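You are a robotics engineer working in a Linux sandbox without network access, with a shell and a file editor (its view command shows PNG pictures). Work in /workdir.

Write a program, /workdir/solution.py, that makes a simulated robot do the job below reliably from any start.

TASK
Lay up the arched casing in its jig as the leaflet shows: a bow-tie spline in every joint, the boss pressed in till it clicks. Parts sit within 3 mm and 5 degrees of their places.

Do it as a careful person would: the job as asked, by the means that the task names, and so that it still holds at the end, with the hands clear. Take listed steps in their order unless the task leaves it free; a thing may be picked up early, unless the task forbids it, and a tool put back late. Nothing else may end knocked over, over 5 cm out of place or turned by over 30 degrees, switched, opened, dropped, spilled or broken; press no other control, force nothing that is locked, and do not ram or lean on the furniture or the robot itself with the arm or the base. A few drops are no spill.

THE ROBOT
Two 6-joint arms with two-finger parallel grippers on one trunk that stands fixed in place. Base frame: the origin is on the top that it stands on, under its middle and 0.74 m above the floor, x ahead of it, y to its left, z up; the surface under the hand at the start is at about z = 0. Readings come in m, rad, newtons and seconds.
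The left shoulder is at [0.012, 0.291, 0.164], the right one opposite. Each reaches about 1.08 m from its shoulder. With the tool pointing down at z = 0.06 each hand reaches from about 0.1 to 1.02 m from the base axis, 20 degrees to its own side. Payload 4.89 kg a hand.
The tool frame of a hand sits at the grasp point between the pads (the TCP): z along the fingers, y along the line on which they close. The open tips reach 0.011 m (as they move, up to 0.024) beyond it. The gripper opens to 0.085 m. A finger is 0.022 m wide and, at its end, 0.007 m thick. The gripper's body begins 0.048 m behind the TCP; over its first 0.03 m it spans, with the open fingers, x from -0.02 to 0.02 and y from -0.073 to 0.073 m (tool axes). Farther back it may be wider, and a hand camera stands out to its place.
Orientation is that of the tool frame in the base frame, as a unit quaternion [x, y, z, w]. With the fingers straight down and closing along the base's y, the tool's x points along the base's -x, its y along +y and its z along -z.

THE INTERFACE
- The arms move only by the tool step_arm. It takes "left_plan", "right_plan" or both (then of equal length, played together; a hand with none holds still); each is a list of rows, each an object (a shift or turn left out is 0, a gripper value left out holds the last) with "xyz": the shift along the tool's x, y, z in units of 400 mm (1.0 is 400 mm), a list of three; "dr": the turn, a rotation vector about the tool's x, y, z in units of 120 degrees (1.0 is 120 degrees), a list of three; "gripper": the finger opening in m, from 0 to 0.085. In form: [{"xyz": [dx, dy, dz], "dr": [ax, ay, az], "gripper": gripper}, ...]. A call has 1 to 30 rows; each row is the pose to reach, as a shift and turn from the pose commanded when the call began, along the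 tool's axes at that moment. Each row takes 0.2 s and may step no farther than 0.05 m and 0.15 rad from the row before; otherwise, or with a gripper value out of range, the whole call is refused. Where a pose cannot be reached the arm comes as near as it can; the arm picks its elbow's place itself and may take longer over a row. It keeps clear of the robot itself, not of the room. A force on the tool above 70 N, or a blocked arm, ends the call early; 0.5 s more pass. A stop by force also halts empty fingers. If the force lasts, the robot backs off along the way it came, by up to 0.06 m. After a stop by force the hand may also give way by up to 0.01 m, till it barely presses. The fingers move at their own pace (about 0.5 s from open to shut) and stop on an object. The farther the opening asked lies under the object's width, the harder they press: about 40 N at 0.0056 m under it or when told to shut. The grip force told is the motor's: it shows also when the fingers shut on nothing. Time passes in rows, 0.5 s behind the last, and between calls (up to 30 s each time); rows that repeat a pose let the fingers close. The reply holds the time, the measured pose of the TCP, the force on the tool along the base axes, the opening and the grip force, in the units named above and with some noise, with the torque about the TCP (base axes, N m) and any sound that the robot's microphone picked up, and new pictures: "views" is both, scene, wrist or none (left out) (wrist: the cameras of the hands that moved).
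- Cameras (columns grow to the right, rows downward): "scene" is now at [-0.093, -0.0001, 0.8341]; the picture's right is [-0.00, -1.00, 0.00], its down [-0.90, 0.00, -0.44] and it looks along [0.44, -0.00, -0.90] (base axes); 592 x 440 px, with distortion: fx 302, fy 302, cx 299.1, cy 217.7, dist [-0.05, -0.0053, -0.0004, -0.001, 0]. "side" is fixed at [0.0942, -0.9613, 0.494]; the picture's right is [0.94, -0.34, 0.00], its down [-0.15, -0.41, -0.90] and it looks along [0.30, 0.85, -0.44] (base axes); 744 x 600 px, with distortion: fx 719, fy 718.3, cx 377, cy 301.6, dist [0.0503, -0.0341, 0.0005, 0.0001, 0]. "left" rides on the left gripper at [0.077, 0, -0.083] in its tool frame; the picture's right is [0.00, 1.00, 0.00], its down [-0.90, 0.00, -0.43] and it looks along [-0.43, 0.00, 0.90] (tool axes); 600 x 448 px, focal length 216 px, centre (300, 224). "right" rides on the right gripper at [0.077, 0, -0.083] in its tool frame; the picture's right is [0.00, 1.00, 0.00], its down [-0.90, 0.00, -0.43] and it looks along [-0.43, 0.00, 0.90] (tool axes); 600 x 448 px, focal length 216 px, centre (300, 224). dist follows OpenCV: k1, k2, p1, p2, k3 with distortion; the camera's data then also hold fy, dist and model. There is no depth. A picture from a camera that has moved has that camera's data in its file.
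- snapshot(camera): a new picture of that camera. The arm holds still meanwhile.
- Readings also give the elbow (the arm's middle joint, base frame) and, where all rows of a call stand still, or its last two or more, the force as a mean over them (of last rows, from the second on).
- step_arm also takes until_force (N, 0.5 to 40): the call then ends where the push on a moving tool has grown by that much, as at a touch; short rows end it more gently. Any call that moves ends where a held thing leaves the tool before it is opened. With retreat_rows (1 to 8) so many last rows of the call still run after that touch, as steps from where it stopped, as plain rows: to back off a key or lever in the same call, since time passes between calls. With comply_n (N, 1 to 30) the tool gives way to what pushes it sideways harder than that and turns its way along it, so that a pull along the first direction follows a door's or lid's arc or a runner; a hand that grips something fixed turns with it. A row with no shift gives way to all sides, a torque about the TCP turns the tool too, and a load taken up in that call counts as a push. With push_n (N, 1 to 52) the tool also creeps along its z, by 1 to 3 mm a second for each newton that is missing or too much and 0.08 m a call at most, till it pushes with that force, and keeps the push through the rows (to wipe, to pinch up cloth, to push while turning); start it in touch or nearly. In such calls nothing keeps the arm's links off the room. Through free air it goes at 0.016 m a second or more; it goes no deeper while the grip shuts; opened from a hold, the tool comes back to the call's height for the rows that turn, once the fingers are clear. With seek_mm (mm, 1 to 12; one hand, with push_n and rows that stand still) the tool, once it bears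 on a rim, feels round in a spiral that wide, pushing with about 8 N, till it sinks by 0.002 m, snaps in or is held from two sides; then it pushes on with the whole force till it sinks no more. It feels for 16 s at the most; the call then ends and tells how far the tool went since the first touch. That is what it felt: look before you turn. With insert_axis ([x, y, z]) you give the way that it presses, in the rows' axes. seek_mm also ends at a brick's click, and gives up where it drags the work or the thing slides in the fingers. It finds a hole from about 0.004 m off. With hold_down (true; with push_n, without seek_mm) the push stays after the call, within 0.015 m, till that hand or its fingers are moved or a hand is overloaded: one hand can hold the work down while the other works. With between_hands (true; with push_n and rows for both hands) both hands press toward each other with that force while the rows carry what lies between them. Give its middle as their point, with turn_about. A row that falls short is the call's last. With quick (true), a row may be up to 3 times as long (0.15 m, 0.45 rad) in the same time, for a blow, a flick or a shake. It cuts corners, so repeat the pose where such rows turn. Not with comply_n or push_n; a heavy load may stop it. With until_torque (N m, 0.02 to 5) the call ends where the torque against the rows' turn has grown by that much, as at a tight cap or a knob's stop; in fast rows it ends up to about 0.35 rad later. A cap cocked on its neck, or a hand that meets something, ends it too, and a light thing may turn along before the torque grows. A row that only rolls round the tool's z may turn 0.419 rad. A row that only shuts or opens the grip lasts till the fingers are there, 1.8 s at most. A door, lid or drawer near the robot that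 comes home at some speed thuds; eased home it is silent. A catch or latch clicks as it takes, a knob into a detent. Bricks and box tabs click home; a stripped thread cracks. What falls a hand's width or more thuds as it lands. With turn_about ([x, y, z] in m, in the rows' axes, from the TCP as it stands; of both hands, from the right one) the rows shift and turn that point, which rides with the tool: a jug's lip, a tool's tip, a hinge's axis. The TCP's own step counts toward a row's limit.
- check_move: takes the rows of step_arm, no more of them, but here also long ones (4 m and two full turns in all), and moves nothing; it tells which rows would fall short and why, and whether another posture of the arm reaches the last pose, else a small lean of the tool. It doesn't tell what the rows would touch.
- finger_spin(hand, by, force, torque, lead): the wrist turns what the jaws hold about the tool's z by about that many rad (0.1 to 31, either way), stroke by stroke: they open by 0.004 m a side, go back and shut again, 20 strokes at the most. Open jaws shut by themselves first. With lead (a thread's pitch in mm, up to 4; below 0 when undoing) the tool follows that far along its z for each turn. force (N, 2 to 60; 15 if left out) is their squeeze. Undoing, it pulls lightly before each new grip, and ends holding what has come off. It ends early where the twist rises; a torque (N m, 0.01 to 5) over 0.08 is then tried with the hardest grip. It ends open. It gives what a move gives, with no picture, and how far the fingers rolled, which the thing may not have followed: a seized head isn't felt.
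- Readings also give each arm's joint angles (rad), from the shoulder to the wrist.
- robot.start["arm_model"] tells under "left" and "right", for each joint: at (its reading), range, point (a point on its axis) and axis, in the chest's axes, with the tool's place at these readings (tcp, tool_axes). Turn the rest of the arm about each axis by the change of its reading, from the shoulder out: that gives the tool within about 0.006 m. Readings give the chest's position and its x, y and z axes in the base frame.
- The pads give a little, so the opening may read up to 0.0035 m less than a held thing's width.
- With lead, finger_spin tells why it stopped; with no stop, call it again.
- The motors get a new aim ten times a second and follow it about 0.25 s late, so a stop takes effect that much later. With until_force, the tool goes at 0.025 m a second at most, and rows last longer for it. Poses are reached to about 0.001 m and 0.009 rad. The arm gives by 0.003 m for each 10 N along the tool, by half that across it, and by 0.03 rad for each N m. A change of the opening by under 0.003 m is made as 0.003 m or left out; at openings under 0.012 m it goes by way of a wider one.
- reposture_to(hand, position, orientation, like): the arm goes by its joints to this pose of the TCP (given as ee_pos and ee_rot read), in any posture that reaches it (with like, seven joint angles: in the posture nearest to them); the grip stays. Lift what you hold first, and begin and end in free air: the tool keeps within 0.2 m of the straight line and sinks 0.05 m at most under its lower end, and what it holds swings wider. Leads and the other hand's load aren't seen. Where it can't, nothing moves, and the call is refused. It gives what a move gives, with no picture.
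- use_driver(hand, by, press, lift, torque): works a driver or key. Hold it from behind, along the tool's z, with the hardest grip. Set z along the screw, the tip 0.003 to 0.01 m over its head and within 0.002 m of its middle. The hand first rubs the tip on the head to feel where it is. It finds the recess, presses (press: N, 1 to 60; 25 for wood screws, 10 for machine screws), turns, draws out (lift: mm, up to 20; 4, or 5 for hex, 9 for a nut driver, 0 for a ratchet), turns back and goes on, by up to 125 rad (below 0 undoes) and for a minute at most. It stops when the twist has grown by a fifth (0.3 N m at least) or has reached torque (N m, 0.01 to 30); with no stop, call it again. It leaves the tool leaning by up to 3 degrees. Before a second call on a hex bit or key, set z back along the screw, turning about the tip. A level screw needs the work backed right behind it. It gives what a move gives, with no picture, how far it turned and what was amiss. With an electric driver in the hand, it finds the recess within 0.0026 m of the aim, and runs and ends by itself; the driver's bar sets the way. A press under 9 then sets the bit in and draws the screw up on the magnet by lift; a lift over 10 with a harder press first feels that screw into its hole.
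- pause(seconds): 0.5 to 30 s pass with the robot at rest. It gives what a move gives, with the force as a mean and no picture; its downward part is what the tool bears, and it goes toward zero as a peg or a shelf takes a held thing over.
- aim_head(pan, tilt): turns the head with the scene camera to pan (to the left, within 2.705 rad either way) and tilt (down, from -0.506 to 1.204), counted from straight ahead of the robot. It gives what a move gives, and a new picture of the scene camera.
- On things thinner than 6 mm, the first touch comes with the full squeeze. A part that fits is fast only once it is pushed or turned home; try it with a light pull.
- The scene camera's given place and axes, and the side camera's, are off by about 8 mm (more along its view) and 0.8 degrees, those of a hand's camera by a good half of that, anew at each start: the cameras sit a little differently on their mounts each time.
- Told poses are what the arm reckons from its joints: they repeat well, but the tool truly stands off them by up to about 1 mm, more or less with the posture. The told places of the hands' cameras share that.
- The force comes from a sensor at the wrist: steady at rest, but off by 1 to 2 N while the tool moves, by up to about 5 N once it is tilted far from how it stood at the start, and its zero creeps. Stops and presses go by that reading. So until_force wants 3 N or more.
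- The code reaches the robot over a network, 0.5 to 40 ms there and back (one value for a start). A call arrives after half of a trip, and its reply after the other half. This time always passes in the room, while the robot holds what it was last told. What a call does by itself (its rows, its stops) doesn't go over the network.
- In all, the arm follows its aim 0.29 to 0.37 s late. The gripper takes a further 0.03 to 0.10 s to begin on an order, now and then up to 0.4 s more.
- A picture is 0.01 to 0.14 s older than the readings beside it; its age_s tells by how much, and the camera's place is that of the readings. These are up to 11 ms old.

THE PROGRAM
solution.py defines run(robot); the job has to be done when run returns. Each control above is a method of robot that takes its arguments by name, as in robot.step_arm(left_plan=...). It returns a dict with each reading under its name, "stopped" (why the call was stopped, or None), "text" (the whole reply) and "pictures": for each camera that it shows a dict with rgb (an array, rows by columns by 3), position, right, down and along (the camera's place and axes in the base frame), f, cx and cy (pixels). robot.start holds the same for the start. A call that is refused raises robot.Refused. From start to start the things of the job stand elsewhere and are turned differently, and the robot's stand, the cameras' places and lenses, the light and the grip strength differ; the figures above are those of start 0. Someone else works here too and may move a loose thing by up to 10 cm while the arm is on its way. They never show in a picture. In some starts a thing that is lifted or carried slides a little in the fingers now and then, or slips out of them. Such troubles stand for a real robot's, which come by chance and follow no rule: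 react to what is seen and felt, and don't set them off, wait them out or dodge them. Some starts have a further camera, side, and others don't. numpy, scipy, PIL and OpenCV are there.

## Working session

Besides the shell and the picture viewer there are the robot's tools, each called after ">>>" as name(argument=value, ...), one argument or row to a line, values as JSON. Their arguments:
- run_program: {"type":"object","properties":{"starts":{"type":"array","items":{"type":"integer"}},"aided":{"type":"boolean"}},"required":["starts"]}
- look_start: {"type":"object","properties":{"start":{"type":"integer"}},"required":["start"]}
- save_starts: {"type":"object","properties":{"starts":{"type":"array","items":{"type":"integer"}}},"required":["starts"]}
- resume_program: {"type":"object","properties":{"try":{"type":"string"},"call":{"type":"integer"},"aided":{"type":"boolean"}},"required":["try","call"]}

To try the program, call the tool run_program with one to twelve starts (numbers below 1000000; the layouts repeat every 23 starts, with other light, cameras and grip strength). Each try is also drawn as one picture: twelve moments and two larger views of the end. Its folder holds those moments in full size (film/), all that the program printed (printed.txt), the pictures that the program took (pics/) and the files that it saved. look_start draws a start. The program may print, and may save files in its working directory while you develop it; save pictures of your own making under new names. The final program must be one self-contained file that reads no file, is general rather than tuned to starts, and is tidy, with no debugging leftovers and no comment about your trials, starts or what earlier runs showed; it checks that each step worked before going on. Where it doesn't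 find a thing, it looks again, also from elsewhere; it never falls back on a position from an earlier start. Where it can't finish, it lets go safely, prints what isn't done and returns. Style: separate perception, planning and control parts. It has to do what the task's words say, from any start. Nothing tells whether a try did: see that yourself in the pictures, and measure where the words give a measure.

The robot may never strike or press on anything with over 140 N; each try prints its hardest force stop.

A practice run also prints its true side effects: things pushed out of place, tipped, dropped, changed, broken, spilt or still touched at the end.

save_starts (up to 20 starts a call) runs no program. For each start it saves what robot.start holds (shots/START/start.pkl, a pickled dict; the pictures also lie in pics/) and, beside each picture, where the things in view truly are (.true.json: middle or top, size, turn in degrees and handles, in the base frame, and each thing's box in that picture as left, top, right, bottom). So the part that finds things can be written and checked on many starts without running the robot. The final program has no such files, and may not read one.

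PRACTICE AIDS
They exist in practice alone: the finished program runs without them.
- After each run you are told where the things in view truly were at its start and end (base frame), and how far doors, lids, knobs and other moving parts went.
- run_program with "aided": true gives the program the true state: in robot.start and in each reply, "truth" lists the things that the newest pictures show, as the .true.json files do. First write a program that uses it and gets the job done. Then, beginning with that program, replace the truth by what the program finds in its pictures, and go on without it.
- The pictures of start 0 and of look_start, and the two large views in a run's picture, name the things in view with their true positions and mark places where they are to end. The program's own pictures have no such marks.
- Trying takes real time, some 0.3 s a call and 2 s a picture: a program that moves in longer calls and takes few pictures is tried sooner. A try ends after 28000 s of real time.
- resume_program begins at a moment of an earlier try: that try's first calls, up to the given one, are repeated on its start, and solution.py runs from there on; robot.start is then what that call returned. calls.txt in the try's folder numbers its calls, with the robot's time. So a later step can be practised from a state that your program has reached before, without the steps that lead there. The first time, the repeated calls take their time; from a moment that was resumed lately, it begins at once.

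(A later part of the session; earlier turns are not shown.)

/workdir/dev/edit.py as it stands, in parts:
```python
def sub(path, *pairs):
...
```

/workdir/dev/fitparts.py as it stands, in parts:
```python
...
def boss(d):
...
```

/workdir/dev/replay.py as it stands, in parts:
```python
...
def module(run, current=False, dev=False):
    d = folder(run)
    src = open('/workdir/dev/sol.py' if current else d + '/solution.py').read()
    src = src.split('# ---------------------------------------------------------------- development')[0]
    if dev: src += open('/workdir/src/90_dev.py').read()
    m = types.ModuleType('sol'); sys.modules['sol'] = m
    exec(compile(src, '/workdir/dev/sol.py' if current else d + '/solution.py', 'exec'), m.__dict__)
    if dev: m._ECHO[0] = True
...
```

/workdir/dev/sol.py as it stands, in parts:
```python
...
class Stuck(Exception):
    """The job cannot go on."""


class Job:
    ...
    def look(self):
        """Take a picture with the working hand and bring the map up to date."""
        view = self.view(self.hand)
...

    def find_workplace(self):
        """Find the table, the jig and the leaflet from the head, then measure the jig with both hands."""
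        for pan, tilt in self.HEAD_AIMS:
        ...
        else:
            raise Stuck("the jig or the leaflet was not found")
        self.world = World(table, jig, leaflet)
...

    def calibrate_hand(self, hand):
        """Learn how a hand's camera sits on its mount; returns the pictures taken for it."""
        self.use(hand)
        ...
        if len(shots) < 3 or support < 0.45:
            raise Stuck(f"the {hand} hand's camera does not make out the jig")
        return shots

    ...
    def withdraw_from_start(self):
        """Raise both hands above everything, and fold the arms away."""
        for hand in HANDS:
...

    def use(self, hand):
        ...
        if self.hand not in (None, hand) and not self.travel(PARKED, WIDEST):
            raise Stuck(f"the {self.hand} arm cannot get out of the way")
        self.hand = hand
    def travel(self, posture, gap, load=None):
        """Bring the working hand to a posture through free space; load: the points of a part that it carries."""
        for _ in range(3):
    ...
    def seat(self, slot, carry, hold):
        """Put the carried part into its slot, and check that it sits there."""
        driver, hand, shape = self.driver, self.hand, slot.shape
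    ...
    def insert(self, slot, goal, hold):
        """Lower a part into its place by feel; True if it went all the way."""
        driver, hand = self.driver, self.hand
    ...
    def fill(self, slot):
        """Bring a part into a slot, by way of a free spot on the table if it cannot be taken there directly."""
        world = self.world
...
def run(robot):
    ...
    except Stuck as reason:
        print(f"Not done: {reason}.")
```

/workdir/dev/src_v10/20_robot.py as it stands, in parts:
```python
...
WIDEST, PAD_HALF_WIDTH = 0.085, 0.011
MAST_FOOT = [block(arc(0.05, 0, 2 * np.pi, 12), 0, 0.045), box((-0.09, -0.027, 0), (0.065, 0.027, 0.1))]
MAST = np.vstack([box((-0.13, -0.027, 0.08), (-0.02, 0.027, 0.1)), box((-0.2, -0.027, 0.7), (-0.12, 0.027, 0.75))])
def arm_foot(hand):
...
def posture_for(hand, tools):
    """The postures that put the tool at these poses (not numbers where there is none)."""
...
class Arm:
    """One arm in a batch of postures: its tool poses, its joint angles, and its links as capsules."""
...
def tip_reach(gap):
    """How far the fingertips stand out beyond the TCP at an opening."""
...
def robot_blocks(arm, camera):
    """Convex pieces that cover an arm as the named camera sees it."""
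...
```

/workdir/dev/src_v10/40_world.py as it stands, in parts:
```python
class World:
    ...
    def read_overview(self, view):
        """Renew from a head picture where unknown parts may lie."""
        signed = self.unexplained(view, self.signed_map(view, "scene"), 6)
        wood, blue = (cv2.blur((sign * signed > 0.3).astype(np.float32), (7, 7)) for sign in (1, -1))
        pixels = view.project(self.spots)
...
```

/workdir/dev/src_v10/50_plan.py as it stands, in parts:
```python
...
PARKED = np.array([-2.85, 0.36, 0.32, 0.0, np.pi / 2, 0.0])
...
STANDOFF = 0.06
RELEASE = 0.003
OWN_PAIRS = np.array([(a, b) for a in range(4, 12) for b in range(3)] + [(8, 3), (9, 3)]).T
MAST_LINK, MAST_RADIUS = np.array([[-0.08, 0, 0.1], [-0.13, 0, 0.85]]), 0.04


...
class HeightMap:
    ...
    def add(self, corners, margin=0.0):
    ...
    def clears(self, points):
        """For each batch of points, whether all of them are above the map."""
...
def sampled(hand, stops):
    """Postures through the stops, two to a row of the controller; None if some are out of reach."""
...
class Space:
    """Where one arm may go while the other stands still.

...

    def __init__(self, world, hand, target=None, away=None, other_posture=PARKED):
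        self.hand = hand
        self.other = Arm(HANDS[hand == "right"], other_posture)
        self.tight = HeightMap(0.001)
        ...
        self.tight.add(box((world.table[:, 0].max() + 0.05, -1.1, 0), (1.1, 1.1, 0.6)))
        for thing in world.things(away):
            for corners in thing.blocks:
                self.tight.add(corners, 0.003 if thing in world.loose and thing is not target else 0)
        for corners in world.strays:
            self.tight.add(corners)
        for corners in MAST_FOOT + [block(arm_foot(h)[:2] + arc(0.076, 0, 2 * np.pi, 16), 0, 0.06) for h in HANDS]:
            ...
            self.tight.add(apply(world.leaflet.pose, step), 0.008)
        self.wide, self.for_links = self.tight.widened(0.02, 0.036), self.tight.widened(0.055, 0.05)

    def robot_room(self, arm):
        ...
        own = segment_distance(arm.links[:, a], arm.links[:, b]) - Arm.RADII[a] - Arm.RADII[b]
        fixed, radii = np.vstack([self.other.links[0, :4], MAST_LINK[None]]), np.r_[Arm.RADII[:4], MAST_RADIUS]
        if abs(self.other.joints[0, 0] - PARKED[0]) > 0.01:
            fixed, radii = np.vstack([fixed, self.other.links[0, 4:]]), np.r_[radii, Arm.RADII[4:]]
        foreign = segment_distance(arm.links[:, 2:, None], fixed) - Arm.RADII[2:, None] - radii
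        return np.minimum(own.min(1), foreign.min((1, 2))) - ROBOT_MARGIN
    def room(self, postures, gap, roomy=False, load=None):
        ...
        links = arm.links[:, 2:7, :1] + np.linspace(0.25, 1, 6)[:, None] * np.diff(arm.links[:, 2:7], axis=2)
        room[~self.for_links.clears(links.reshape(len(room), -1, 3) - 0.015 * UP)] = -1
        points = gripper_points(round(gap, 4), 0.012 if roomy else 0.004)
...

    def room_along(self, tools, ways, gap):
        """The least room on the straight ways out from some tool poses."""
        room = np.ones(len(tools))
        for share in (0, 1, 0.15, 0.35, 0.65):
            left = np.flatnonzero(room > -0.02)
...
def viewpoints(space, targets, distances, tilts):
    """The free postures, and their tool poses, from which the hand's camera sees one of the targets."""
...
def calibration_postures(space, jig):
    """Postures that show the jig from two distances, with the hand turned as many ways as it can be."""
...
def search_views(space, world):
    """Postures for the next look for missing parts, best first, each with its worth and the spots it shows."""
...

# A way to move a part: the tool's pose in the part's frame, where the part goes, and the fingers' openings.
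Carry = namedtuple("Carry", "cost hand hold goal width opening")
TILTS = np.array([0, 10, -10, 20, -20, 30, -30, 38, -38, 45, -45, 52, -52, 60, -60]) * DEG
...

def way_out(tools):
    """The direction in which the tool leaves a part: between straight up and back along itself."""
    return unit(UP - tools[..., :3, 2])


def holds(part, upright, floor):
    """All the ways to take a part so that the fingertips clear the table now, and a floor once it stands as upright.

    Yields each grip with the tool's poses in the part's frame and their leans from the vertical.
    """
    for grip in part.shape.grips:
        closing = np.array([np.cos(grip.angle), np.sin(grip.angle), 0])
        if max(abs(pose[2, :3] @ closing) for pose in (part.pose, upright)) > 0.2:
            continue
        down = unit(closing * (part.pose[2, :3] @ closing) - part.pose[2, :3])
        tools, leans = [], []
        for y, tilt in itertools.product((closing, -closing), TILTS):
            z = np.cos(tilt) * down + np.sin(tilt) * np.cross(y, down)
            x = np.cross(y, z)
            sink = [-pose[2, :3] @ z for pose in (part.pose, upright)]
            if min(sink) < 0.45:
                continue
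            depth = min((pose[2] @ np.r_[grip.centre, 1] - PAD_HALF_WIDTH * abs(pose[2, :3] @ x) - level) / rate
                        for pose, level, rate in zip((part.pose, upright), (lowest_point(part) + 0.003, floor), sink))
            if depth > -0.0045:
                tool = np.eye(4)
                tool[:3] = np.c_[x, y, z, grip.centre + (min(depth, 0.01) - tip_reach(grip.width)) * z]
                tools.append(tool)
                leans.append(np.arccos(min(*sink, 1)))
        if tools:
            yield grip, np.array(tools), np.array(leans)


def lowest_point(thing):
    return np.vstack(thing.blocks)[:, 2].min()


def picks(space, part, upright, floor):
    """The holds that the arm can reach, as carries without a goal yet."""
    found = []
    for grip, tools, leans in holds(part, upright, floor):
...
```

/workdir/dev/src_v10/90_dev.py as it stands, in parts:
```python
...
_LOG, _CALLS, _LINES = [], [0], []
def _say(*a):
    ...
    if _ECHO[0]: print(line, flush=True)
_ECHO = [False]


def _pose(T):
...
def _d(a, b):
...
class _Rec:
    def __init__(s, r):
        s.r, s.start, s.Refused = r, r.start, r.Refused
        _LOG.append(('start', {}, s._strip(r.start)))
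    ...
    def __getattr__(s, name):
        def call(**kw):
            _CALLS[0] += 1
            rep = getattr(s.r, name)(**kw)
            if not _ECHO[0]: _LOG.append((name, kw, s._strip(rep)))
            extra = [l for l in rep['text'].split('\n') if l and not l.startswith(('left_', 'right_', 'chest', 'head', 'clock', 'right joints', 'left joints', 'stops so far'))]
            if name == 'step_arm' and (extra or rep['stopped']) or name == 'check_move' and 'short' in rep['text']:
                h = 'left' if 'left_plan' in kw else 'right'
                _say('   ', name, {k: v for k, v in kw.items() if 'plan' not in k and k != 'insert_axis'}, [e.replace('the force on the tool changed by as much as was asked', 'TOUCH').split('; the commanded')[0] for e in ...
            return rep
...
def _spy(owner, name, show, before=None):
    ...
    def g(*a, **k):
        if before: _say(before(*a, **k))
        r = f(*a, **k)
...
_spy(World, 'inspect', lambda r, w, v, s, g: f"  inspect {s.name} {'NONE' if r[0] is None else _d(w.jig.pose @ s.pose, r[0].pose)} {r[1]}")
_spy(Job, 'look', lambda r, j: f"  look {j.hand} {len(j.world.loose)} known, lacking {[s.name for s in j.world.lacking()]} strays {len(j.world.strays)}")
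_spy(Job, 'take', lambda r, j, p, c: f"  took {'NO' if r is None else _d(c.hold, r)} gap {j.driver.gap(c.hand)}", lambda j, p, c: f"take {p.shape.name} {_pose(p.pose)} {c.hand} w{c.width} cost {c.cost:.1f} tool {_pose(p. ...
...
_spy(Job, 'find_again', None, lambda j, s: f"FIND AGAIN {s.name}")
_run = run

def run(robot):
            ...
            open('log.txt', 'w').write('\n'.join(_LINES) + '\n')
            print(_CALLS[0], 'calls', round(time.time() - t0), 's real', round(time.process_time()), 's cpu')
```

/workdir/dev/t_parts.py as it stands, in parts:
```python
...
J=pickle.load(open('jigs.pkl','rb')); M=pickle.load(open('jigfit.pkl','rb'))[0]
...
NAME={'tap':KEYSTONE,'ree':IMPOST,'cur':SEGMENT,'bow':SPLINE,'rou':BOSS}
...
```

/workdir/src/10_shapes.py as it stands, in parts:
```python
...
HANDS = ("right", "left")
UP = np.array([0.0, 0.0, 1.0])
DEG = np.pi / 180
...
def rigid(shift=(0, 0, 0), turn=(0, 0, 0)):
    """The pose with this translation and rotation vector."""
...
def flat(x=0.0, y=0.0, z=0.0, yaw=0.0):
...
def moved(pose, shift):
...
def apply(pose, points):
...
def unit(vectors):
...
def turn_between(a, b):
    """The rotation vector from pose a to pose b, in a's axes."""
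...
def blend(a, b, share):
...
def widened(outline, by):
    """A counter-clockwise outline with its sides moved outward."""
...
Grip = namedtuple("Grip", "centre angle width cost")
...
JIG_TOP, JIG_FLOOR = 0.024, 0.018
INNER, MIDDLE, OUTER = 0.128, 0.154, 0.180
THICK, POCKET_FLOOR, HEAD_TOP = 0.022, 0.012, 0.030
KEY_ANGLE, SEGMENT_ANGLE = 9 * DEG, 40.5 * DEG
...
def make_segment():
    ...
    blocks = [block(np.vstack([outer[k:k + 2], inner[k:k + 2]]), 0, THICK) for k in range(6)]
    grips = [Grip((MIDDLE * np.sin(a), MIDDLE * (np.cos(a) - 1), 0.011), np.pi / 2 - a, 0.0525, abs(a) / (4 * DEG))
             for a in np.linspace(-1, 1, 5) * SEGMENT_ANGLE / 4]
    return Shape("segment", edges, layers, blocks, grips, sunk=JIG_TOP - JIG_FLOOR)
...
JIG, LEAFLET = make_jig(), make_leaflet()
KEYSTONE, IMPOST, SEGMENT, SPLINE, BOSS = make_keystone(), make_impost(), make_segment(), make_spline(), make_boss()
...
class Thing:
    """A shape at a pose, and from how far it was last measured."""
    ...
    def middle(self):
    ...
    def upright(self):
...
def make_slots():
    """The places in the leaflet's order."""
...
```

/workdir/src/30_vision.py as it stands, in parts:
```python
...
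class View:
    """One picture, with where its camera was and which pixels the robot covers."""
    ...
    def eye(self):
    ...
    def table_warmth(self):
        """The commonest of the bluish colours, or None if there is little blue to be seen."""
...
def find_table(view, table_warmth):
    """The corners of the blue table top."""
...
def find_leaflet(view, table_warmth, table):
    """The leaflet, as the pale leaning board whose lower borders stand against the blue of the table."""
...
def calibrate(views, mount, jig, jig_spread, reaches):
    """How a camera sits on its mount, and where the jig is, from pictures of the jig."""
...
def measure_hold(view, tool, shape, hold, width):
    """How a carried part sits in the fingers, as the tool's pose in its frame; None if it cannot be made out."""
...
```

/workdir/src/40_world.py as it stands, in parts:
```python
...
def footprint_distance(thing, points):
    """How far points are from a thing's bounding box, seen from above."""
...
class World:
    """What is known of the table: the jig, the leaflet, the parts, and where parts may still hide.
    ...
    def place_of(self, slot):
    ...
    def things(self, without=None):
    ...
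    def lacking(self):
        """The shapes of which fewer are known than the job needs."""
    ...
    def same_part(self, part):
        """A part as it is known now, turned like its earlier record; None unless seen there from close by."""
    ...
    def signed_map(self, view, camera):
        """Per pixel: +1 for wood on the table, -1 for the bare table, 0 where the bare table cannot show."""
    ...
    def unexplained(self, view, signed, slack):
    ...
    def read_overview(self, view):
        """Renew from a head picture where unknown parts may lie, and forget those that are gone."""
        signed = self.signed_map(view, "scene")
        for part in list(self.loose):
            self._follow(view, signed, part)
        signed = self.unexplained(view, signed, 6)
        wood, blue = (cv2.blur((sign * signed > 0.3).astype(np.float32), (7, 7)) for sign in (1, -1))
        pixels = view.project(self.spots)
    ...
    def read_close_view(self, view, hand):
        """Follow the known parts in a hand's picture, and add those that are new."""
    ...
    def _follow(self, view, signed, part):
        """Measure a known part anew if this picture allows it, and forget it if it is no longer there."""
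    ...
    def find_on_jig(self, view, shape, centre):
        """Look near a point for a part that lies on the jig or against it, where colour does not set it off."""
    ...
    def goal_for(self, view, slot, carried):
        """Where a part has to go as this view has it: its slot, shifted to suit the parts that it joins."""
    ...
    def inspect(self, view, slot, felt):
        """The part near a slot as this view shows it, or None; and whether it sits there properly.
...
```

```bash
cd /workdir/dev && python - <<'E'
from edit import sub
sub('40_world.py',('''        """Renew from a head picture where unknown parts may lie, and forget those that are gone."""
        signed = self.signed_map(view, "scene")
        for part in list(self.loose):
            self._follow(view, signed, part)
        signed = self.unexplained(view, signed, 6)
''','''        """Renew from a head picture where unknown parts may lie."""
        signed = self.unexplained(view, self.signed_map(view, "scene"), 6)
'''))
sub('10_shapes.py',('''    grips = [Grip((MIDDLE * np.sin(a), MIDDLE * (np.cos(a) - 1), 0.011), np.pi / 2 - a, 0.0525, abs(a) / (4 * DEG))
             for a in np.linspace(-1, 1, 5) * SEGMENT_ANGLE / 4]''','''    grips = [Grip((MIDDLE * np.sin(a), MIDDLE * (np.cos(a) - 1), 0.011), np.pi / 2 - a, 0.0525, (a / (5 * DEG)) ** 2)
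             for a in np.linspace(-10, 10, 5) * DEG]'''))
s=open('/workdir/src/50_plan.py').read()
head=s[:s.index("# A way to move a part: the tool's pose")]
tail='''def way_out(tools):
    """The direction in which the tool leaves a part: between straight up and back along itself."""
    return unit(UP - tools[..., :3, 2])


def squeeze_cost(room):
    return 400 * np.maximum(0.0, 0.008 - room)


def holds(part, upright, floor, most_lean):
    """The ways to take a part so that the fingertips clear the ground now, and a floor once it stands as upright.

    Yields each grip with the tool's poses in the part's frame and their leans from the vertical.
    """
    ground = part.corners[:, 2].min() + 0.003 + part.raised * part.shape.sunk
    for grip in part.shape.grips:
        closing = np.array([np.cos(grip.angle), np.sin(grip.angle), 0])
        if abs(part.pose[2, :3] @ closing) > 0.27:
            continue
        down = unit(closing * (part.pose[2, :3] @ closing) - part.pose[2, :3])
        tools, leans = [], []
        for y, tilt in itertools.product((closing, -closing), TILTS):
            z = np.cos(tilt) * down + np.sin(tilt) * np.cross(y, down)
            x = np.cross(y, z)
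            sink = [-pose[2, :3] @ z for pose in (part.pose, upright)]
            if min(sink) < np.cos(most_lean):
                continue
            depth = min((pose[2] @ np.r_[grip.centre, 1] - PAD_HALF_WIDTH * abs(pose[2, :3] @ x) - level) / rate
                        for pose, level, rate in zip((part.pose, upright), (ground, floor), sink))
            if depth > -0.0045:
                tools.append(np.vstack([np.c_[x, y, z, grip.centre + (min(depth, 0.01) - tip_reach(grip.width)) * z],
                                        [0, 0, 0, 1]]))
                leans.append(np.arccos(min(*sink, 1)))
        if tools:
            yield grip, np.array(tools), np.array(leans)


def presses(space, point, leans):
    """The tool poses, with their costs and cheapest first, that put the shut fingertips on a point from above."""
    yaws, leans = np.array(list(itertools.product(np.arange(12) * np.pi / 6, leans))).T
    tools = np.array([flat(*point, yaw) @ rigid(turn=(0, np.pi + lean, 0))
                      @ flat(PAD_HALF_WIDTH * np.sign(lean), 0, -tip_reach(0)) for yaw, lean in zip(yaws, leans)])
    room = space.room_along(moved(tools, 0.003 * UP), 0)
    costs = 6 * np.abs(leans) + squeeze_cost(room)
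    return [(costs[k], tools[k]) for k in np.argsort(costs) if room[k] > 0]


def free_spots(world, part):
    """Bare places on the table with room round them for a part and the fingers, with their costs, handiest first."""
    spots = world.spots[world.bare]
    room = np.min([footprint_distance(thing, spots) for thing in world.things(part) + [world.leaflet]]
                  + [norm(spots - corners.mean(0) * [1, 1, 0], axis=1) - 0.03 for corners in world.strays]
                  + [norm(spots, axis=1) - 0.14]
                  + [[cv2.pointPolygonTest(world.table, tuple(spot[:2]), True) for spot in spots]], 0) - part.shape.radius
    reach = np.min([norm(spots - arm_foot(hand), axis=1) for hand in HANDS], 0)
    way = norm(spots - part.middle * [1, 1, 0], axis=1)
    cost = 8 * way + 60 * np.maximum(0, 0.05 - room) + 20 * np.maximum(0, 0.33 - reach)
    cost[(room < 0.015) | (reach < 0.19) | (way < 0.03)] = np.inf
    return spots[np.argsort(cost)[:np.isfinite(cost).sum()]], np.sort(cost)[:np.isfinite(cost).sum()]


def spread_out(spots, costs, spacing, most):
    """The first few spots, with their costs, that keep a spacing from each other."""
    chosen = []
    while len(spots) and len(chosen) < most:
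        chosen.append((spots[0], costs[0]))
        apart = norm(spots - spots[0], axis=1) > spacing
        spots, costs = spots[apart], costs[apart]
    return chosen


# A way to move a part: the tool's pose in the part's frame, where the part goes, and the fingers' openings
# on it and before that. The kind is "seat" (into its slot), "shift" (to a free spot) or "drag" (fingers shut).
Carry = namedtuple("Carry", "cost kind hand hold goal width opening")


class Moves:
    """The ways in which one hand can move one part, each list cheapest first."""

    def __init__(self, world, hand, part):
        self.world, self.hand, self.part = world, hand, part
        self.beside, self.without = Space(world, hand, target=part), Space(world, hand, away=part)

    def to_slot(self, slot):
        if not self.part.upright:
            return []
        place = self.world.place_of(slot)
        goal = moved(place, slot.shape.proud * UP)
        picks = self._picks("seat", goal, place[2, 3] + slot.shape.sunk + 0.0025, 40 * DEG)
        return self._ending_at(picks[:16], [(goal @ flat(yaw=turn), 0) for turn in slot.shape.turns])

    def to_table(self, picks=None):
        picks = picks or self._picks("shift", np.eye(4), 0.003, 62 * DEG)[:8]
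        heading = np.arctan2(self.part.pose[1, 0], self.part.pose[0, 0])
        return self._ending_at(picks, [(flat(*spot, heading + turn), cost + 0.3 * abs(turn))
                                       for spot, cost in spread_out(*free_spots(self.world, self.part), 0.05, 14)
                                       for turn in np.arange(-5, 7) * np.pi / 6] if picks else [])

    def by_dragging(self):
        part = self.part
        if part.raised or not part.upright:
            return []
        spots, costs = free_spots(self.world, part)
        shifts = spots - part.middle * [1, 1, 0]
        shares = np.linspace(0.1, 1, 10)[:, None]
        swept = part.corners + 0.002 * UP + shares[..., None] * shifts[:, None, None]
        free = (norm(shifts, axis=1) < LONGEST_DRAG) & self.without.tight.clears(swept).all(1)
        found = []
        for cost, tool in presses(self.beside, part.crown, np.arange(-4, 5) * 0.2)[:12]:
            for shift, spot_cost in spread_out(shifts[free], costs[free], 0.03, 6):
                tools = moved(np.tile(tool, (11, 1, 1)), np.vstack([[0], shares]) * shift - 0.001 * UP)
                if min(self.without.room(posture_for(self.hand, tools), 0).min(),
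                       self.without.room_along(tools[-1:], 0)[0]) > 0:
                    found.append(Carry(cost + spot_cost + 2, "drag", self.hand, inv(part.pose) @ moved(tool, 0.003 * UP),
                                       moved(part.pose, shift), 0, 0))
        return sorted(found, key=lambda carry: carry.cost)

    def has_room(self, carry):
        """Whether the fingers can come in round the part, and then shut on it, without touching anything else."""
        return self._pick_room((self.part.pose @ carry.hold)[None], carry.width, carry.opening)[0] > -0.002

    def _pick_room(self, tools, width, opening):
        room = self.beside.room_along(tools, opening)
        if (room > -0.002).any():
            room = np.minimum(room, self.without.room(posture_for(self.hand, tools), width))
        return room

    def _picks(self, kind, upright, floor, most_lean):
        """The holds that the arm can reach, as carries without a goal yet."""
        found = []
        for grip, tools, leans in holds(self.part, upright, floor, most_lean):
            for spare, penalty in ((0.013, 0), (0.006, 1)):
                opening = min(grip.width + spare, WIDEST)
                room = self._pick_room(self.part.pose @ tools, grip.width, opening)
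                costs = grip.cost + penalty + 6 * leans + squeeze_cost(room)
                found += [Carry(costs[k], kind, self.hand, tools[k], None, grip.width, opening)
                          for k in np.flatnonzero(room > 0)]
                tools, leans = tools[room <= 0], leans[room <= 0]
        return sorted(found, key=lambda carry: carry.cost)

    def _ending_at(self, picks, goals):
        """The carries that take these holds to these goals, which come with their costs."""
        found = []
        for carry in picks if goals else []:
            tools = np.array([goal for goal, _ in goals]) @ carry.hold
            room = self.without.room_along(tools, carry.width + RELEASE)
            stretch = np.maximum(0, norm(tools[:, :3, 3] - arm_foot(self.hand), axis=1) - 0.7)
            costs = carry.cost + squeeze_cost(room) + 10 * stretch
            found += [carry._replace(cost=costs[k] + goals[k][1], goal=goals[k][0]) for k in np.flatnonzero(room > 0)]
        return sorted(found, key=lambda carry: carry.cost)


def alike(a, b):
    return norm(a[:3, 3] - b[:3, 3]) < 0.006 and norm(turn_between(a, b)) < 4 * DEG


def settled_hold(before, planned):
    """The hold after the fingers have shut: they centre and square the part, but do not move it along the pads."""
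    slip = inv(planned) @ before
    return planned @ rigid(slip[:3, 3] * [1, 0, 1], turn_between(np.eye(4), slip) * [0, 1, 0])

'''
open('/workdir/src/50_plan.py','w').write(head+tail)
sub('50_plan.py',
('RELEASE = 0.003\n','RELEASE = 0.003\nLONGEST_DRAG = 0.13\nTILTS = np.array([0, 10, -10, 20, -20, 30, -30, 38, -38, 45, -45, 52, -52, 60, -60]) * DEG\n'),
('target=None, away=None, other_posture=PARKED):','target=None, away=None):'),
('    """Where one arm may go while the other stands still.','    """Where one arm may go while the other is parked.'),
('Arm(HANDS[hand == "right"], other_posture)','Arm(HANDS[hand == "right"], PARKED)'),
('''        for thing in world.things(away):
            for corners in thing.blocks:
                self.tight.add(corners, 0.003 if thing in world.loose and thing is not target else 0)
''','''        for thing in world.things(away):
            margin = 0.003 if thing in world.loose and thing is not target else 0.001 * (thing is world.jig)
            for corners in thing.blocks:
                self.tight.add(corners, margin)
'''),
('''        self.wide, self.for_links = self.tight.widened(0.02, 0.036), self.tight.widened(0.055, 0.05)
''','''        self.wide, self.for_links = self.tight.widened(0.02, 0.036), self.tight.widened(0.065, 0.05)
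'''),
('''        fixed, radii = np.vstack([self.other.links[0, :4], MAST_LINK[None]]), np.r_[Arm.RADII[:4], MAST_RADIUS]
        if abs(self.other.joints[0, 0] - PARKED[0]) > 0.01:
            fixed, radii = np.vstack([fixed, self.other.links[0, 4:]]), np.r_[radii, Arm.RADII[4:]]
''','''        fixed, radii = np.vstack([self.other.links[0, :4], MAST_LINK[None]]), np.r_[Arm.RADII[:4], MAST_RADIUS]
'''),
('-1, 3) - 0.015 * UP)]','-1, 3) - 0.035 * UP)]'),
('def room_along(self, tools, ways, gap):','def room_along(self, tools, gap):'),
('''        room = np.ones(len(tools))
        for share''','''        room, ways = np.ones(len(tools)), way_out(tools)
        for share'''),
)
E
cat > /workdir/src/60_control.py <<'E'

# ======================================================================================================
# Control: turning poses into the robot's rows
# ======================================================================================================

class Driver:
    """Moves the hands through given tool poses, and keeps what they were last told and what was heard."""
    SHIFT_UNIT, TURN_UNIT, ROWS_PER_CALL = 0.4, 120 * DEG, 20

    def __init__(self, robot):
        self.robot, self.reading, self.sounds = robot, robot.start, []
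        self.told = {hand: self.tool(hand) for hand in HANDS}

    def tool(self, hand):
        return rigid(self.reading[f"{hand}_ee_pos"], Rotation.from_quat(self.reading[f"{hand}_ee_rot"]).as_rotvec())

    def posture(self, hand):
        return posture_for(hand, self.tool(hand))

    def gap(self, hand):
        return float(np.clip(self.reading[f"{hand}_finger_gap"], 0, WIDEST))

    def holding(self, hand):
        return self.gap(hand) > 0.006 and self.reading[f"{hand}_gripper_force"] > 5

    def picture(self, camera):
        return self.robot.snapshot(camera=camera)["pictures"][camera]

    def aim_head(self, pan, tilt):
        return self.robot.aim_head(pan=pan, tilt=tilt)["pictures"]["scene"]

    def can_reach(self, hand, tools):
        return "fall short" not in self.robot.check_move(**self._plan(hand, tools))["text"]

    def _plan(self, hand, tools, gap=None):
        rows = [{"xyz": (np.round((inv(self.told[hand]) @ tool)[:3, 3], 4) / self.SHIFT_UNIT).tolist(),
                 "dr": (turn_between(self.told[hand], tool) / self.TURN_UNIT).tolist()} for tool in tools]
        return {f"{hand}_plan": rows if gap is None else [dict(row, gripper=float(gap)) for row in rows]}

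    def _steps(self, hand, goals, step):
        """Poses that lead straight from goal to goal, no more than a step apart."""
        tools = [self.told[hand]]
        for goal in goals:
            start = tools[-1]
            rows = int(max(norm(goal[:3, 3] - start[:3, 3]) / step, norm(turn_between(start, goal)) / 0.148)) + 1
            tools += [blend(start, goal, (k + 1) / rows) for k in range(rows)]
        return tools[1:]

    def move(self, hand, goals, step=0.02, gap=None, **options):
        """Go straight from pose to pose, at most a step per row; True if the last was reached without a stop."""
        tools = self._steps(hand, goals, step)
        for first in range(0, len(tools), self.ROWS_PER_CALL):
            rows = tools[first:first + self.ROWS_PER_CALL]
            self.reading = self.robot.step_arm(**self._plan(hand, rows, gap), **options)
            self.sounds += re.findall(r"snap|click|pop", "".join(re.findall(r"heard:.*", self.reading["text"])))
            tool = self.tool(hand)
            arrived = norm(tool[:3, 3] - rows[-1][:3, 3]) < 0.004 and norm(turn_between(tool, rows[-1])) < 0.04
            if self.reading["stopped"] or not arrived:
                self.told[hand] = tool
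                return False
            self.told[hand] = blend(rows[-1], tool, 0.25)
        return True

    def align(self, hand, goal):
        """Go to a nearby pose, and correct what the arm misses it by."""
        self.move(hand, [goal])
        for _ in range(2):
            miss = goal[:3, 3] - self.tool(hand)[:3, 3]
            if norm(miss[:2]) < 0.0006 or norm(miss) > 0.004:
                break
            self.move(hand, [moved(self.told[hand], 0.6 * miss)])

    def fingers(self, hand, gap):
        """Open or shut the fingers, again if a stop halts them; returns the opening that they come to."""
        if not self.move(hand, [self.told[hand]], gap=gap):
            self.move(hand, [self.told[hand]], gap=gap)
        return self.gap(hand)

    def press(self, hand, force, rows=4, slide=None, **options):
        """Push straight down with a force for some rows, and then keep the push through a slide, if one is given."""
        tool = self.told[hand]
        goals = [tool] * rows + ([] if slide is None else [moved(tool, slide)])
        self.move(hand, goals, 0.01, push_n=force, insert_axis=(-tool[2, :3]).tolist(), **options)
        self.told[hand] = self.tool(hand)

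E
cat > /workdir/src/70_job.py <<'E'

# ======================================================================================================
# The job
# ======================================================================================================

class Setback(Exception):
    """A step did not work, and may be tried again in another way."""


class Stuck(Exception):
    """The job cannot go on."""


class Scout:
    """Takes one hand at a time about the table, with the other parked, and keeps the map up to date."""
    HEAD_AIMS = ((0.0, 1.11), (0.3, 1.0), (-0.3, 1.0), (0.0, 0.85))
    JIG_VIEWS = np.array([[x, y, JIG_TOP] for x, y in ((0.12, 0), (0.12, 0.15), (-0.12, 0.15), (-0.12, 0))])

    def __init__(self, driver):
        self.driver, self.world, self.hand = driver, None, None
        self.mounts = {camera: np.eye(4) for camera in HANDS + ("scene",)}

    # ---- moving about --------------------------------------------------------------------------------

    def withdraw_from_start(self):
        """Raise both hands above everything, and fold the arms away."""
        for hand in HANDS:
            start = self.driver.posture(hand)
            raised = np.r_[start[:2], max(start[2], 0.33), start[3:]]
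            folded = np.r_[start[0], PARKED[1], 0.38, PARKED[3:5], start[5]]
            postures = sampled(hand, [start, raised, folded, PARKED])
            if postures is None or not self.driver.move(hand, Arm(hand, postures).tools[2::2], FASTEST, WIDEST):
                raise Stuck(f"the {hand} arm cannot be folded away")

    def use(self, hand):
        """Make a hand the working one, or none, parking the other."""
        if self.hand not in (None, hand) and not self.travel(PARKED):
            raise Setback(f"the {self.hand} arm cannot get out of the way")
        self.hand = hand

    def travel(self, posture, gap=WIDEST, load=None):
        """Bring the working hand to a posture through free space; load: the points of a part that it carries."""
        driver, hand = self.driver, self.hand
        for _ in range(3):
            path = Space(self.world, hand).path(driver.posture(hand), posture, gap, load)
            if path and driver.move(hand, path + path[-1:], FASTEST, gap if load is None else None):
                return True
            if load is not None and not driver.holding(hand):
                break
            self.back_off(0.03, until_force=15)
        return False

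    def back_off(self, distance=STANDOFF, **options):
        """Leave a part or a place: first straight up, then along the tool's way out."""
        tool = self.driver.told[self.hand]
        self.driver.move(self.hand, [moved(tool, 0.006 * UP), moved(tool, distance * way_out(tool))], 0.015, **options)

    # ---- looking -------------------------------------------------------------------------------------

    def arms(self):
        return [Arm(hand, self.driver.posture(hand), self.driver.gap(hand)) for hand in HANDS]

    def view(self, camera, picture=None, arms=None):
        blocks = [corners for arm in arms or self.arms() for corners in robot_blocks(arm, camera)]
        return View(picture or self.driver.picture(camera), self.mounts[camera], blocks + MAST_FOOT + [MAST])

    def look(self):
        """Take a picture with the working hand and bring the map up to date."""
        view = self.view(self.hand)
        self.world.read_close_view(view, self.hand)
        return view

    def look_at(self, point):
        """Look down on a point, from another side than the hand faces now."""
        for hand in sorted(HANDS, key=lambda hand: hand != self.hand):
            postures, tools = viewpoints(Space(self.world, hand), [point], [0.2], [0, -0.3, 0.3])
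            turns = np.array([norm(turn_between(self.driver.tool(hand), tool)) for tool in tools])
            for posture in postures[np.argsort(np.abs(turns - 1))[:2]]:
                self.use(hand)
                if self.travel(posture):
                    return self.look()
        raise Setback("a place cannot be looked at")

    def survey(self):
        """Find the table, the jig and the leaflet from the head, then measure the jig with both hands."""
        for pan, tilt in self.HEAD_AIMS:
            picture = self.driver.aim_head(pan, tilt)
            view = self.view("scene", picture)
            blue = view.table_warmth()
            table = None if blue is None else find_table(view, blue)
            jig, leaflet = (None if table is None else find(view, blue, table) for find in (find_jig, find_leaflet))
            if jig and leaflet:
                break
        else:
            raise Stuck("the jig or the leaflet was not found")
        self.world = World(table, jig, leaflet)
        arms = self.arms()
        shots = [(hand, shot) for hand in HANDS[::-1] for shot in self._calibrate_hand(hand)]
        for reaches in ((12, 8, 5, 3), (3, 2, 2)):
            self.mounts["scene"] = calibrate([view], self.mounts["scene"], self.world.jig, 1e-5, reaches)[0]
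            view = self.view("scene", picture, arms)
        self.world = World(find_table(view, blue), self.world.jig, find_leaflet(view, blue, table) or leaflet)
        self.world.read_overview(view)
        for hand, shot in shots:
            self.world.read_close_view(self.view(hand, *shot), hand)
        self._search_table(14)

    def _calibrate_hand(self, hand):
        """Learn how a hand's camera sits on its mount; returns the pictures taken for it."""
        self.use(hand)
        jig, shots = self.world.jig, []
        for posture in calibration_postures(Space(self.world, hand), jig):
            if self.travel(posture):
                shots.append((self.driver.picture(hand), self.arms()))
        if len(shots) < 3:
            raise Stuck(f"the {hand} hand cannot get a look at the jig")
        for reaches in ((20, 14, 10, 6, 4), (4, 3, 2, 2)):
            views = [self.view(hand, *shot) for shot in shots]
            self.mounts[hand], jig.pose, support = calibrate(views, self.mounts[hand], jig, 0.02, reaches)
        if support < 0.45:
            raise Stuck(f"the {hand} hand's camera does not make out the jig")
        return shots

    def find_missing(self, last_seen):
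        """Look for the parts that are not on the map: where one was last seen, all over the table, and on the jig."""
        world = self.world
        if last_seen is not None:
            for _ in range(2):
                self._search_about(last_seen * [1, 1, 0] + JIG_TOP * UP)
        if world.lacking():
            self.use(None)
            world.read_overview(self.view("scene"))
            self._search_table(5)
        for point in apply(world.jig.pose, self.JIG_VIEWS):
            self._search_about(point)
        self._search_table(8)

    def _search_about(self, point):
        if self.world.lacking():
            view = self.look_at(point)
            for shape in self.world.lacking():
                self.world.find_on_jig(view, shape, point)

    def _search_table(self, looks):
        """Look with the hands wherever a part is most likely to lie, till all are known."""
        for _ in range(looks):
            if not self.world.lacking():
                return
            options = [(worth * (1 if hand == self.hand else 0.5), hand, posture, shown) for hand in HANDS
                       for worth, posture, shown in search_views(Space(self.world, hand), self.world)]
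            for _, hand, posture, shown in sorted(options, key=lambda option: -option[0]):
                self.use(hand)
                if self.travel(posture):
                    self.look()
                    self.world.doubt[shown] *= 0.4
                    break


class Joiner(Scout):
    """Fills the slots one by one.

    load: the part in the fingers, as it lay before, and its carry; tried: the tool poses used for the present slot.
    """
    TRIES_PER_SLOT = 12

    def __init__(self, driver):
        super().__init__(driver)
        self.load, self.tried, self.last_seen = None, [], None

    def assemble(self):
        self.withdraw_from_start()
        self.survey()
        for slot in self.world.slots:
            self.fill(slot)

    def fill(self, slot):
        """Bring a part into a slot, by way of a free spot on the table if it cannot be taken there directly."""
        self.tried, trouble = [], "no way to it was found"
        for _ in range(self.TRIES_PER_SLOT):
            try:
                if self.load:
                    self.put_aside()
                if self.last_seen is not None or not any(part.shape is slot.shape for part in self.world.loose):
                    last_seen, self.last_seen = self.last_seen, None
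                    self.find_missing(last_seen)
                part, carry = self.choose(slot)
                if carry.kind == "drag":
                    self.drag(part, carry)
                elif carry.kind == "shift":
                    self.take(part, carry)
                    self.set_down(carry.goal)
                else:
                    self.take(part, carry)
                    self.seat(slot)
            except Setback as setback:
                trouble = setback
            if slot.part:
                return
        raise Stuck(f"at the {slot.name}, {trouble}")

    def choose(self, slot):
        """The cheapest untried carry that brings a part into a slot, or else to a better place; with its part."""
        parts = [part for part in self.world.loose if part.shape is slot.shape]
        if not parts:
            raise Setback(f"no {slot.shape.name} was found")
        all_moves = [Moves(self.world, hand, part) for part in parts for hand in HANDS]
        for direct in (True, False):
            options = []
            for moves in all_moves:
                way = norm(moves.part.middle - self.driver.tool(moves.hand)[:3, 3])
                extra = 0.9 * (moves.hand != self.hand) + 0.5 * way - 20 * moves.part.raised
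                for carries in [moves.to_slot(slot)] if direct else [moves.to_table(), moves.by_dragging()]:
                    carry = self._first_untried(carries, moves.part.pose)
                    options += [(carry.cost + extra, moves.part, carry)] if carry else []
            if options:
                return min(options, key=lambda option: option[0])[1:]
        self.tried = []
        for part in parts:
            self.look_at(part.middle)
        raise Setback(f"no {slot.shape.name} can be reached")

    def _first_untried(self, carries, *poses):
        for carry in carries:
            tools = [pose @ carry.hold for pose in (carry.goal, *poses)]
            if not any(hand == carry.hand and alike(tool, other) for hand, other in self.tried for tool in tools):
                return carry
        return None

    # ---- picking up and putting down -----------------------------------------------------------------

    def hover(self, tool, gap):
        """Bring the hand to where it can go straight in to a tool pose."""
        load = self.load and apply(inv(self.load[1].hold), self.load[0].shape.corners)
        arrived = self.travel(posture_for(self.hand, moved(tool, STANDOFF * way_out(tool))), gap, load)
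        self.check_load()
        if not arrived or not self.driver.can_reach(self.hand, [moved(tool, 0.03 * way_out(tool)), tool]):
            self.tried.append((self.hand, tool))
            raise Setback("the hand cannot get there")

    def check_load(self):
        """Notice if the carried part has left the fingers."""
        if self.load and not self.driver.holding(self.hand):
            self.lose(self.load[0].shape, self.driver.tool(self.hand)[:3, 3])
            self.back_off(0.04)
            raise Setback("a part slipped out of the fingers")

    def lose(self, shape, last_seen):
        self.load, self.last_seen = None, last_seen
        self.world.upset.add(shape)

    def approach(self, part, carry):
        """Look at a part from close by, then bring the fingers to it; returns the part as it is known now."""
        driver, hand = self.driver, carry.hand
        self.use(hand)
        self.hover(part.pose @ carry.hold, carry.opening)
        self.tried.append((hand, part.pose @ carry.hold))
        self.look()
        seen = self.world.same_part(part)
        if seen is None:
            self.last_seen = part.middle
            raise Setback("a part is not where it was")
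        if not Moves(self.world, hand, seen).has_room(carry):
            raise Setback("there is no room for the fingers")
        tool = seen.pose @ carry.hold
        driver.move(hand, [moved(tool, 0.035 * way_out(tool))])
        if not driver.move(hand, [tool], until_force=8):
            self.give_up_on(seen, "the fingers met something")
        return seen

    def give_up_on(self, part, reason):
        """Leave a part that did not feel as expected, and see how it lies."""
        self.back_off()
        self.world.upset.add(part.shape)
        self.last_seen = part.middle
        self.look()
        raise Setback(reason)

    def take(self, part, carry):
        """Grip a part and lift it."""
        part = self.approach(part, carry)
        hold = settled_hold(inv(part.pose) @ self.driver.tool(self.hand), carry.hold)
        if abs(self.driver.fingers(self.hand, 0) - carry.width) > 0.004:
            self.driver.fingers(self.hand, carry.opening)
            self.give_up_on(part, "the fingers did not shut on the part")
        self.world.loose.remove(part)
        self.load = part, carry._replace(hold=hold)
        self.back_off()
        self.check_load()

    def let_go(self):
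        """Open the fingers as far as there is room, and leave the carried part; returns its pose as felt."""
        self.check_load()
        (_, carry), self.load = self.load, None
        tool = self.driver.tool(self.hand)
        roomy = Space(self.world, self.hand).room_along(moved(tool, 0.002 * UP)[None], carry.opening)[0] > 0
        self.driver.fingers(self.hand, carry.opening if roomy else carry.width + RELEASE)
        self.back_off()
        return tool @ inv(carry.hold)

    def set_down(self, goal):
        """Stand the carried part on the table, and see how it stands."""
        part, carry = self.load
        tool = goal @ carry.hold
        self.hover(tool, carry.width)
        self.driver.move(self.hand, [moved(tool, 0.03 * way_out(tool))])
        self.driver.move(self.hand, [moved(tool, 0.003 * UP), moved(tool, -0.005 * UP)], until_force=5)
        self.let_go()
        self.expect(Thing(part.shape, goal))

    def put_aside(self):
        """Be rid of a part that could not be seated as it is held."""
        part, carry = self.load
        carry = self._first_untried(Moves(self.world, self.hand, part).to_table([carry]))
        self.set_down(carry.goal if carry else part.pose)

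    def expect(self, part):
        """Put a part on the map where the hand has left it, and check it."""
        self.world.loose.append(part)
        self.world.upset.add(part.shape)
        self.last_seen = part.middle
        self.look()

    def drag(self, part, carry):
        """Slide a part over the table, with the shut fingertips pressing on its top."""
        part = self.approach(part, carry)
        start = self.driver.tool(self.hand)[:3, 3]
        self.driver.press(self.hand, 5, 6, slide=(carry.goal - part.pose)[:3, 3] * [1, 1, 0])
        shift = (self.driver.tool(self.hand)[:3, 3] - start) * [1, 1, 0]
        self.back_off()
        self.world.loose.remove(part)
        self.expect(Thing(part.shape, moved(part.pose, shift)))

    # ---- seating -------------------------------------------------------------------------------------

    def seat(self, slot):
        """Put the carried part into its slot, and check that it sits there."""
        driver, hand, shape = self.driver, self.hand, slot.shape
        part, carry = self.load
        lift = flat(z=shape.proud)
        hold = inv(self.world.place_of(slot) @ lift) @ carry.goal @ carry.hold
        driver.sounds.clear()
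        for _ in range(3):
            self.hover(self.world.place_of(slot) @ lift @ hold, carry.width)
            view = self.view(hand)
            hold = measure_hold(view, driver.tool(hand), shape, hold, carry.width)
            if hold is None:
                raise Setback("the part cannot be made out in the fingers")
            self.load = part, carry._replace(hold=hold)
            goal = self.world.goal_for(view, slot, Thing(shape, driver.tool(hand) @ inv(hold)))
            if goal is None:
                raise Setback("the slot cannot be made out")
            tool = goal @ lift @ hold
            if Space(self.world, hand).room_along(moved(tool, 0.002 * UP)[None], carry.width)[0] < -0.002:
                raise Setback("the part has shifted too far in the fingers")
            if self.insert(shape, goal @ lift, hold):
                break
            self.back_off()
        else:
            raise Setback("the part does not go in")
        felt = self.let_go()
        if shape is BOSS and self.click_in(Thing(shape, felt)):
            slot.part = Thing(shape, self.world.place_of(slot))
        else:
            self.confirm(slot, felt)

    def insert(self, shape, goal, hold):
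        """Lower a part into its place by feel; True if it went all the way."""
        driver, hand = self.driver, self.hand

        def at(outward, above):
            return goal @ flat(0, outward, above) @ hold

        def offset():
            return (inv(goal) @ driver.tool(hand) @ inv(hold))[:3, 3]

        entry = shape.sunk - shape.proud + 0.0025
        if shape is SEGMENT:
            # A segment is a wedge: brought in from outside the arch, it clears its neighbours and lines them up.
            driver.move(hand, [at(0.01, THICK + 0.008)])
            if not driver.move(hand, [at(0.01, entry), at(0, entry)], until_force=8) and offset()[1] > 0.002:
                return False
        else:
            driver.move(hand, [at(0, entry + 0.012)])
        driver.align(hand, at(0, entry))
        driver.move(hand, [at(0, -0.001)], 0.003, until_force=10)
        self.check_load()
        if offset()[2] > 0.0015:
            driver.press(hand, 10)
        if offset()[2] > 0.0015:
            driver.press(hand, 12, seek_mm=3)
            if shape is SEGMENT:
                driver.move(hand, [moved(driver.told[hand], -offset()[0] * goal[:3, 0])], until_force=5)
        return offset()[2] < 0.0025

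    def click_in(self, boss):
        """Press the boss home with the shut fingertips; True if it clicked."""
        driver, hand = self.driver, self.hand
        options = presses(Space(self.world, hand), boss.crown, [0, 0.15, -0.15])
        if options and not self._clicked():
            _, tool = min(options, key=lambda option: option[0] + 0.3 * norm(turn_between(option[1], driver.told[hand])))
            driver.fingers(hand, 0)
            self.hover(tool, 0)
            driver.move(hand, [moved(tool, 0.012 * UP)])
            driver.align(hand, moved(tool, 0.004 * UP))
            for force in (35, 50):
                if not self._clicked():
                    driver.press(hand, force, 12)
            self.back_off()
        return self._clicked()

    def _clicked(self):
        return bool(self.driver.sounds) and self.driver.sounds[-1] != "pop"

    def confirm(self, slot, felt):
        """See whether a part sits in its slot, from a second side if the first picture leaves doubt."""
        part, seated = self.world.inspect(self.view(self.hand), slot, felt)
        if not seated:
            part, seated = self.world.inspect(self.look_at(felt[:3, 3]), slot, felt)
        if seated:
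            slot.part = part
        elif part:
            self.world.loose.append(part)
            raise Setback("the part does not sit in its slot")
        else:
            self.lose(slot.shape, felt[:3, 3])
            raise Setback("the part is not seen in its slot")

    # ---- ending --------------------------------------------------------------------------------------

    def wind_up(self):
        """Put down whatever is still held, and fold the arms away."""
        for _ in range(3):
            try:
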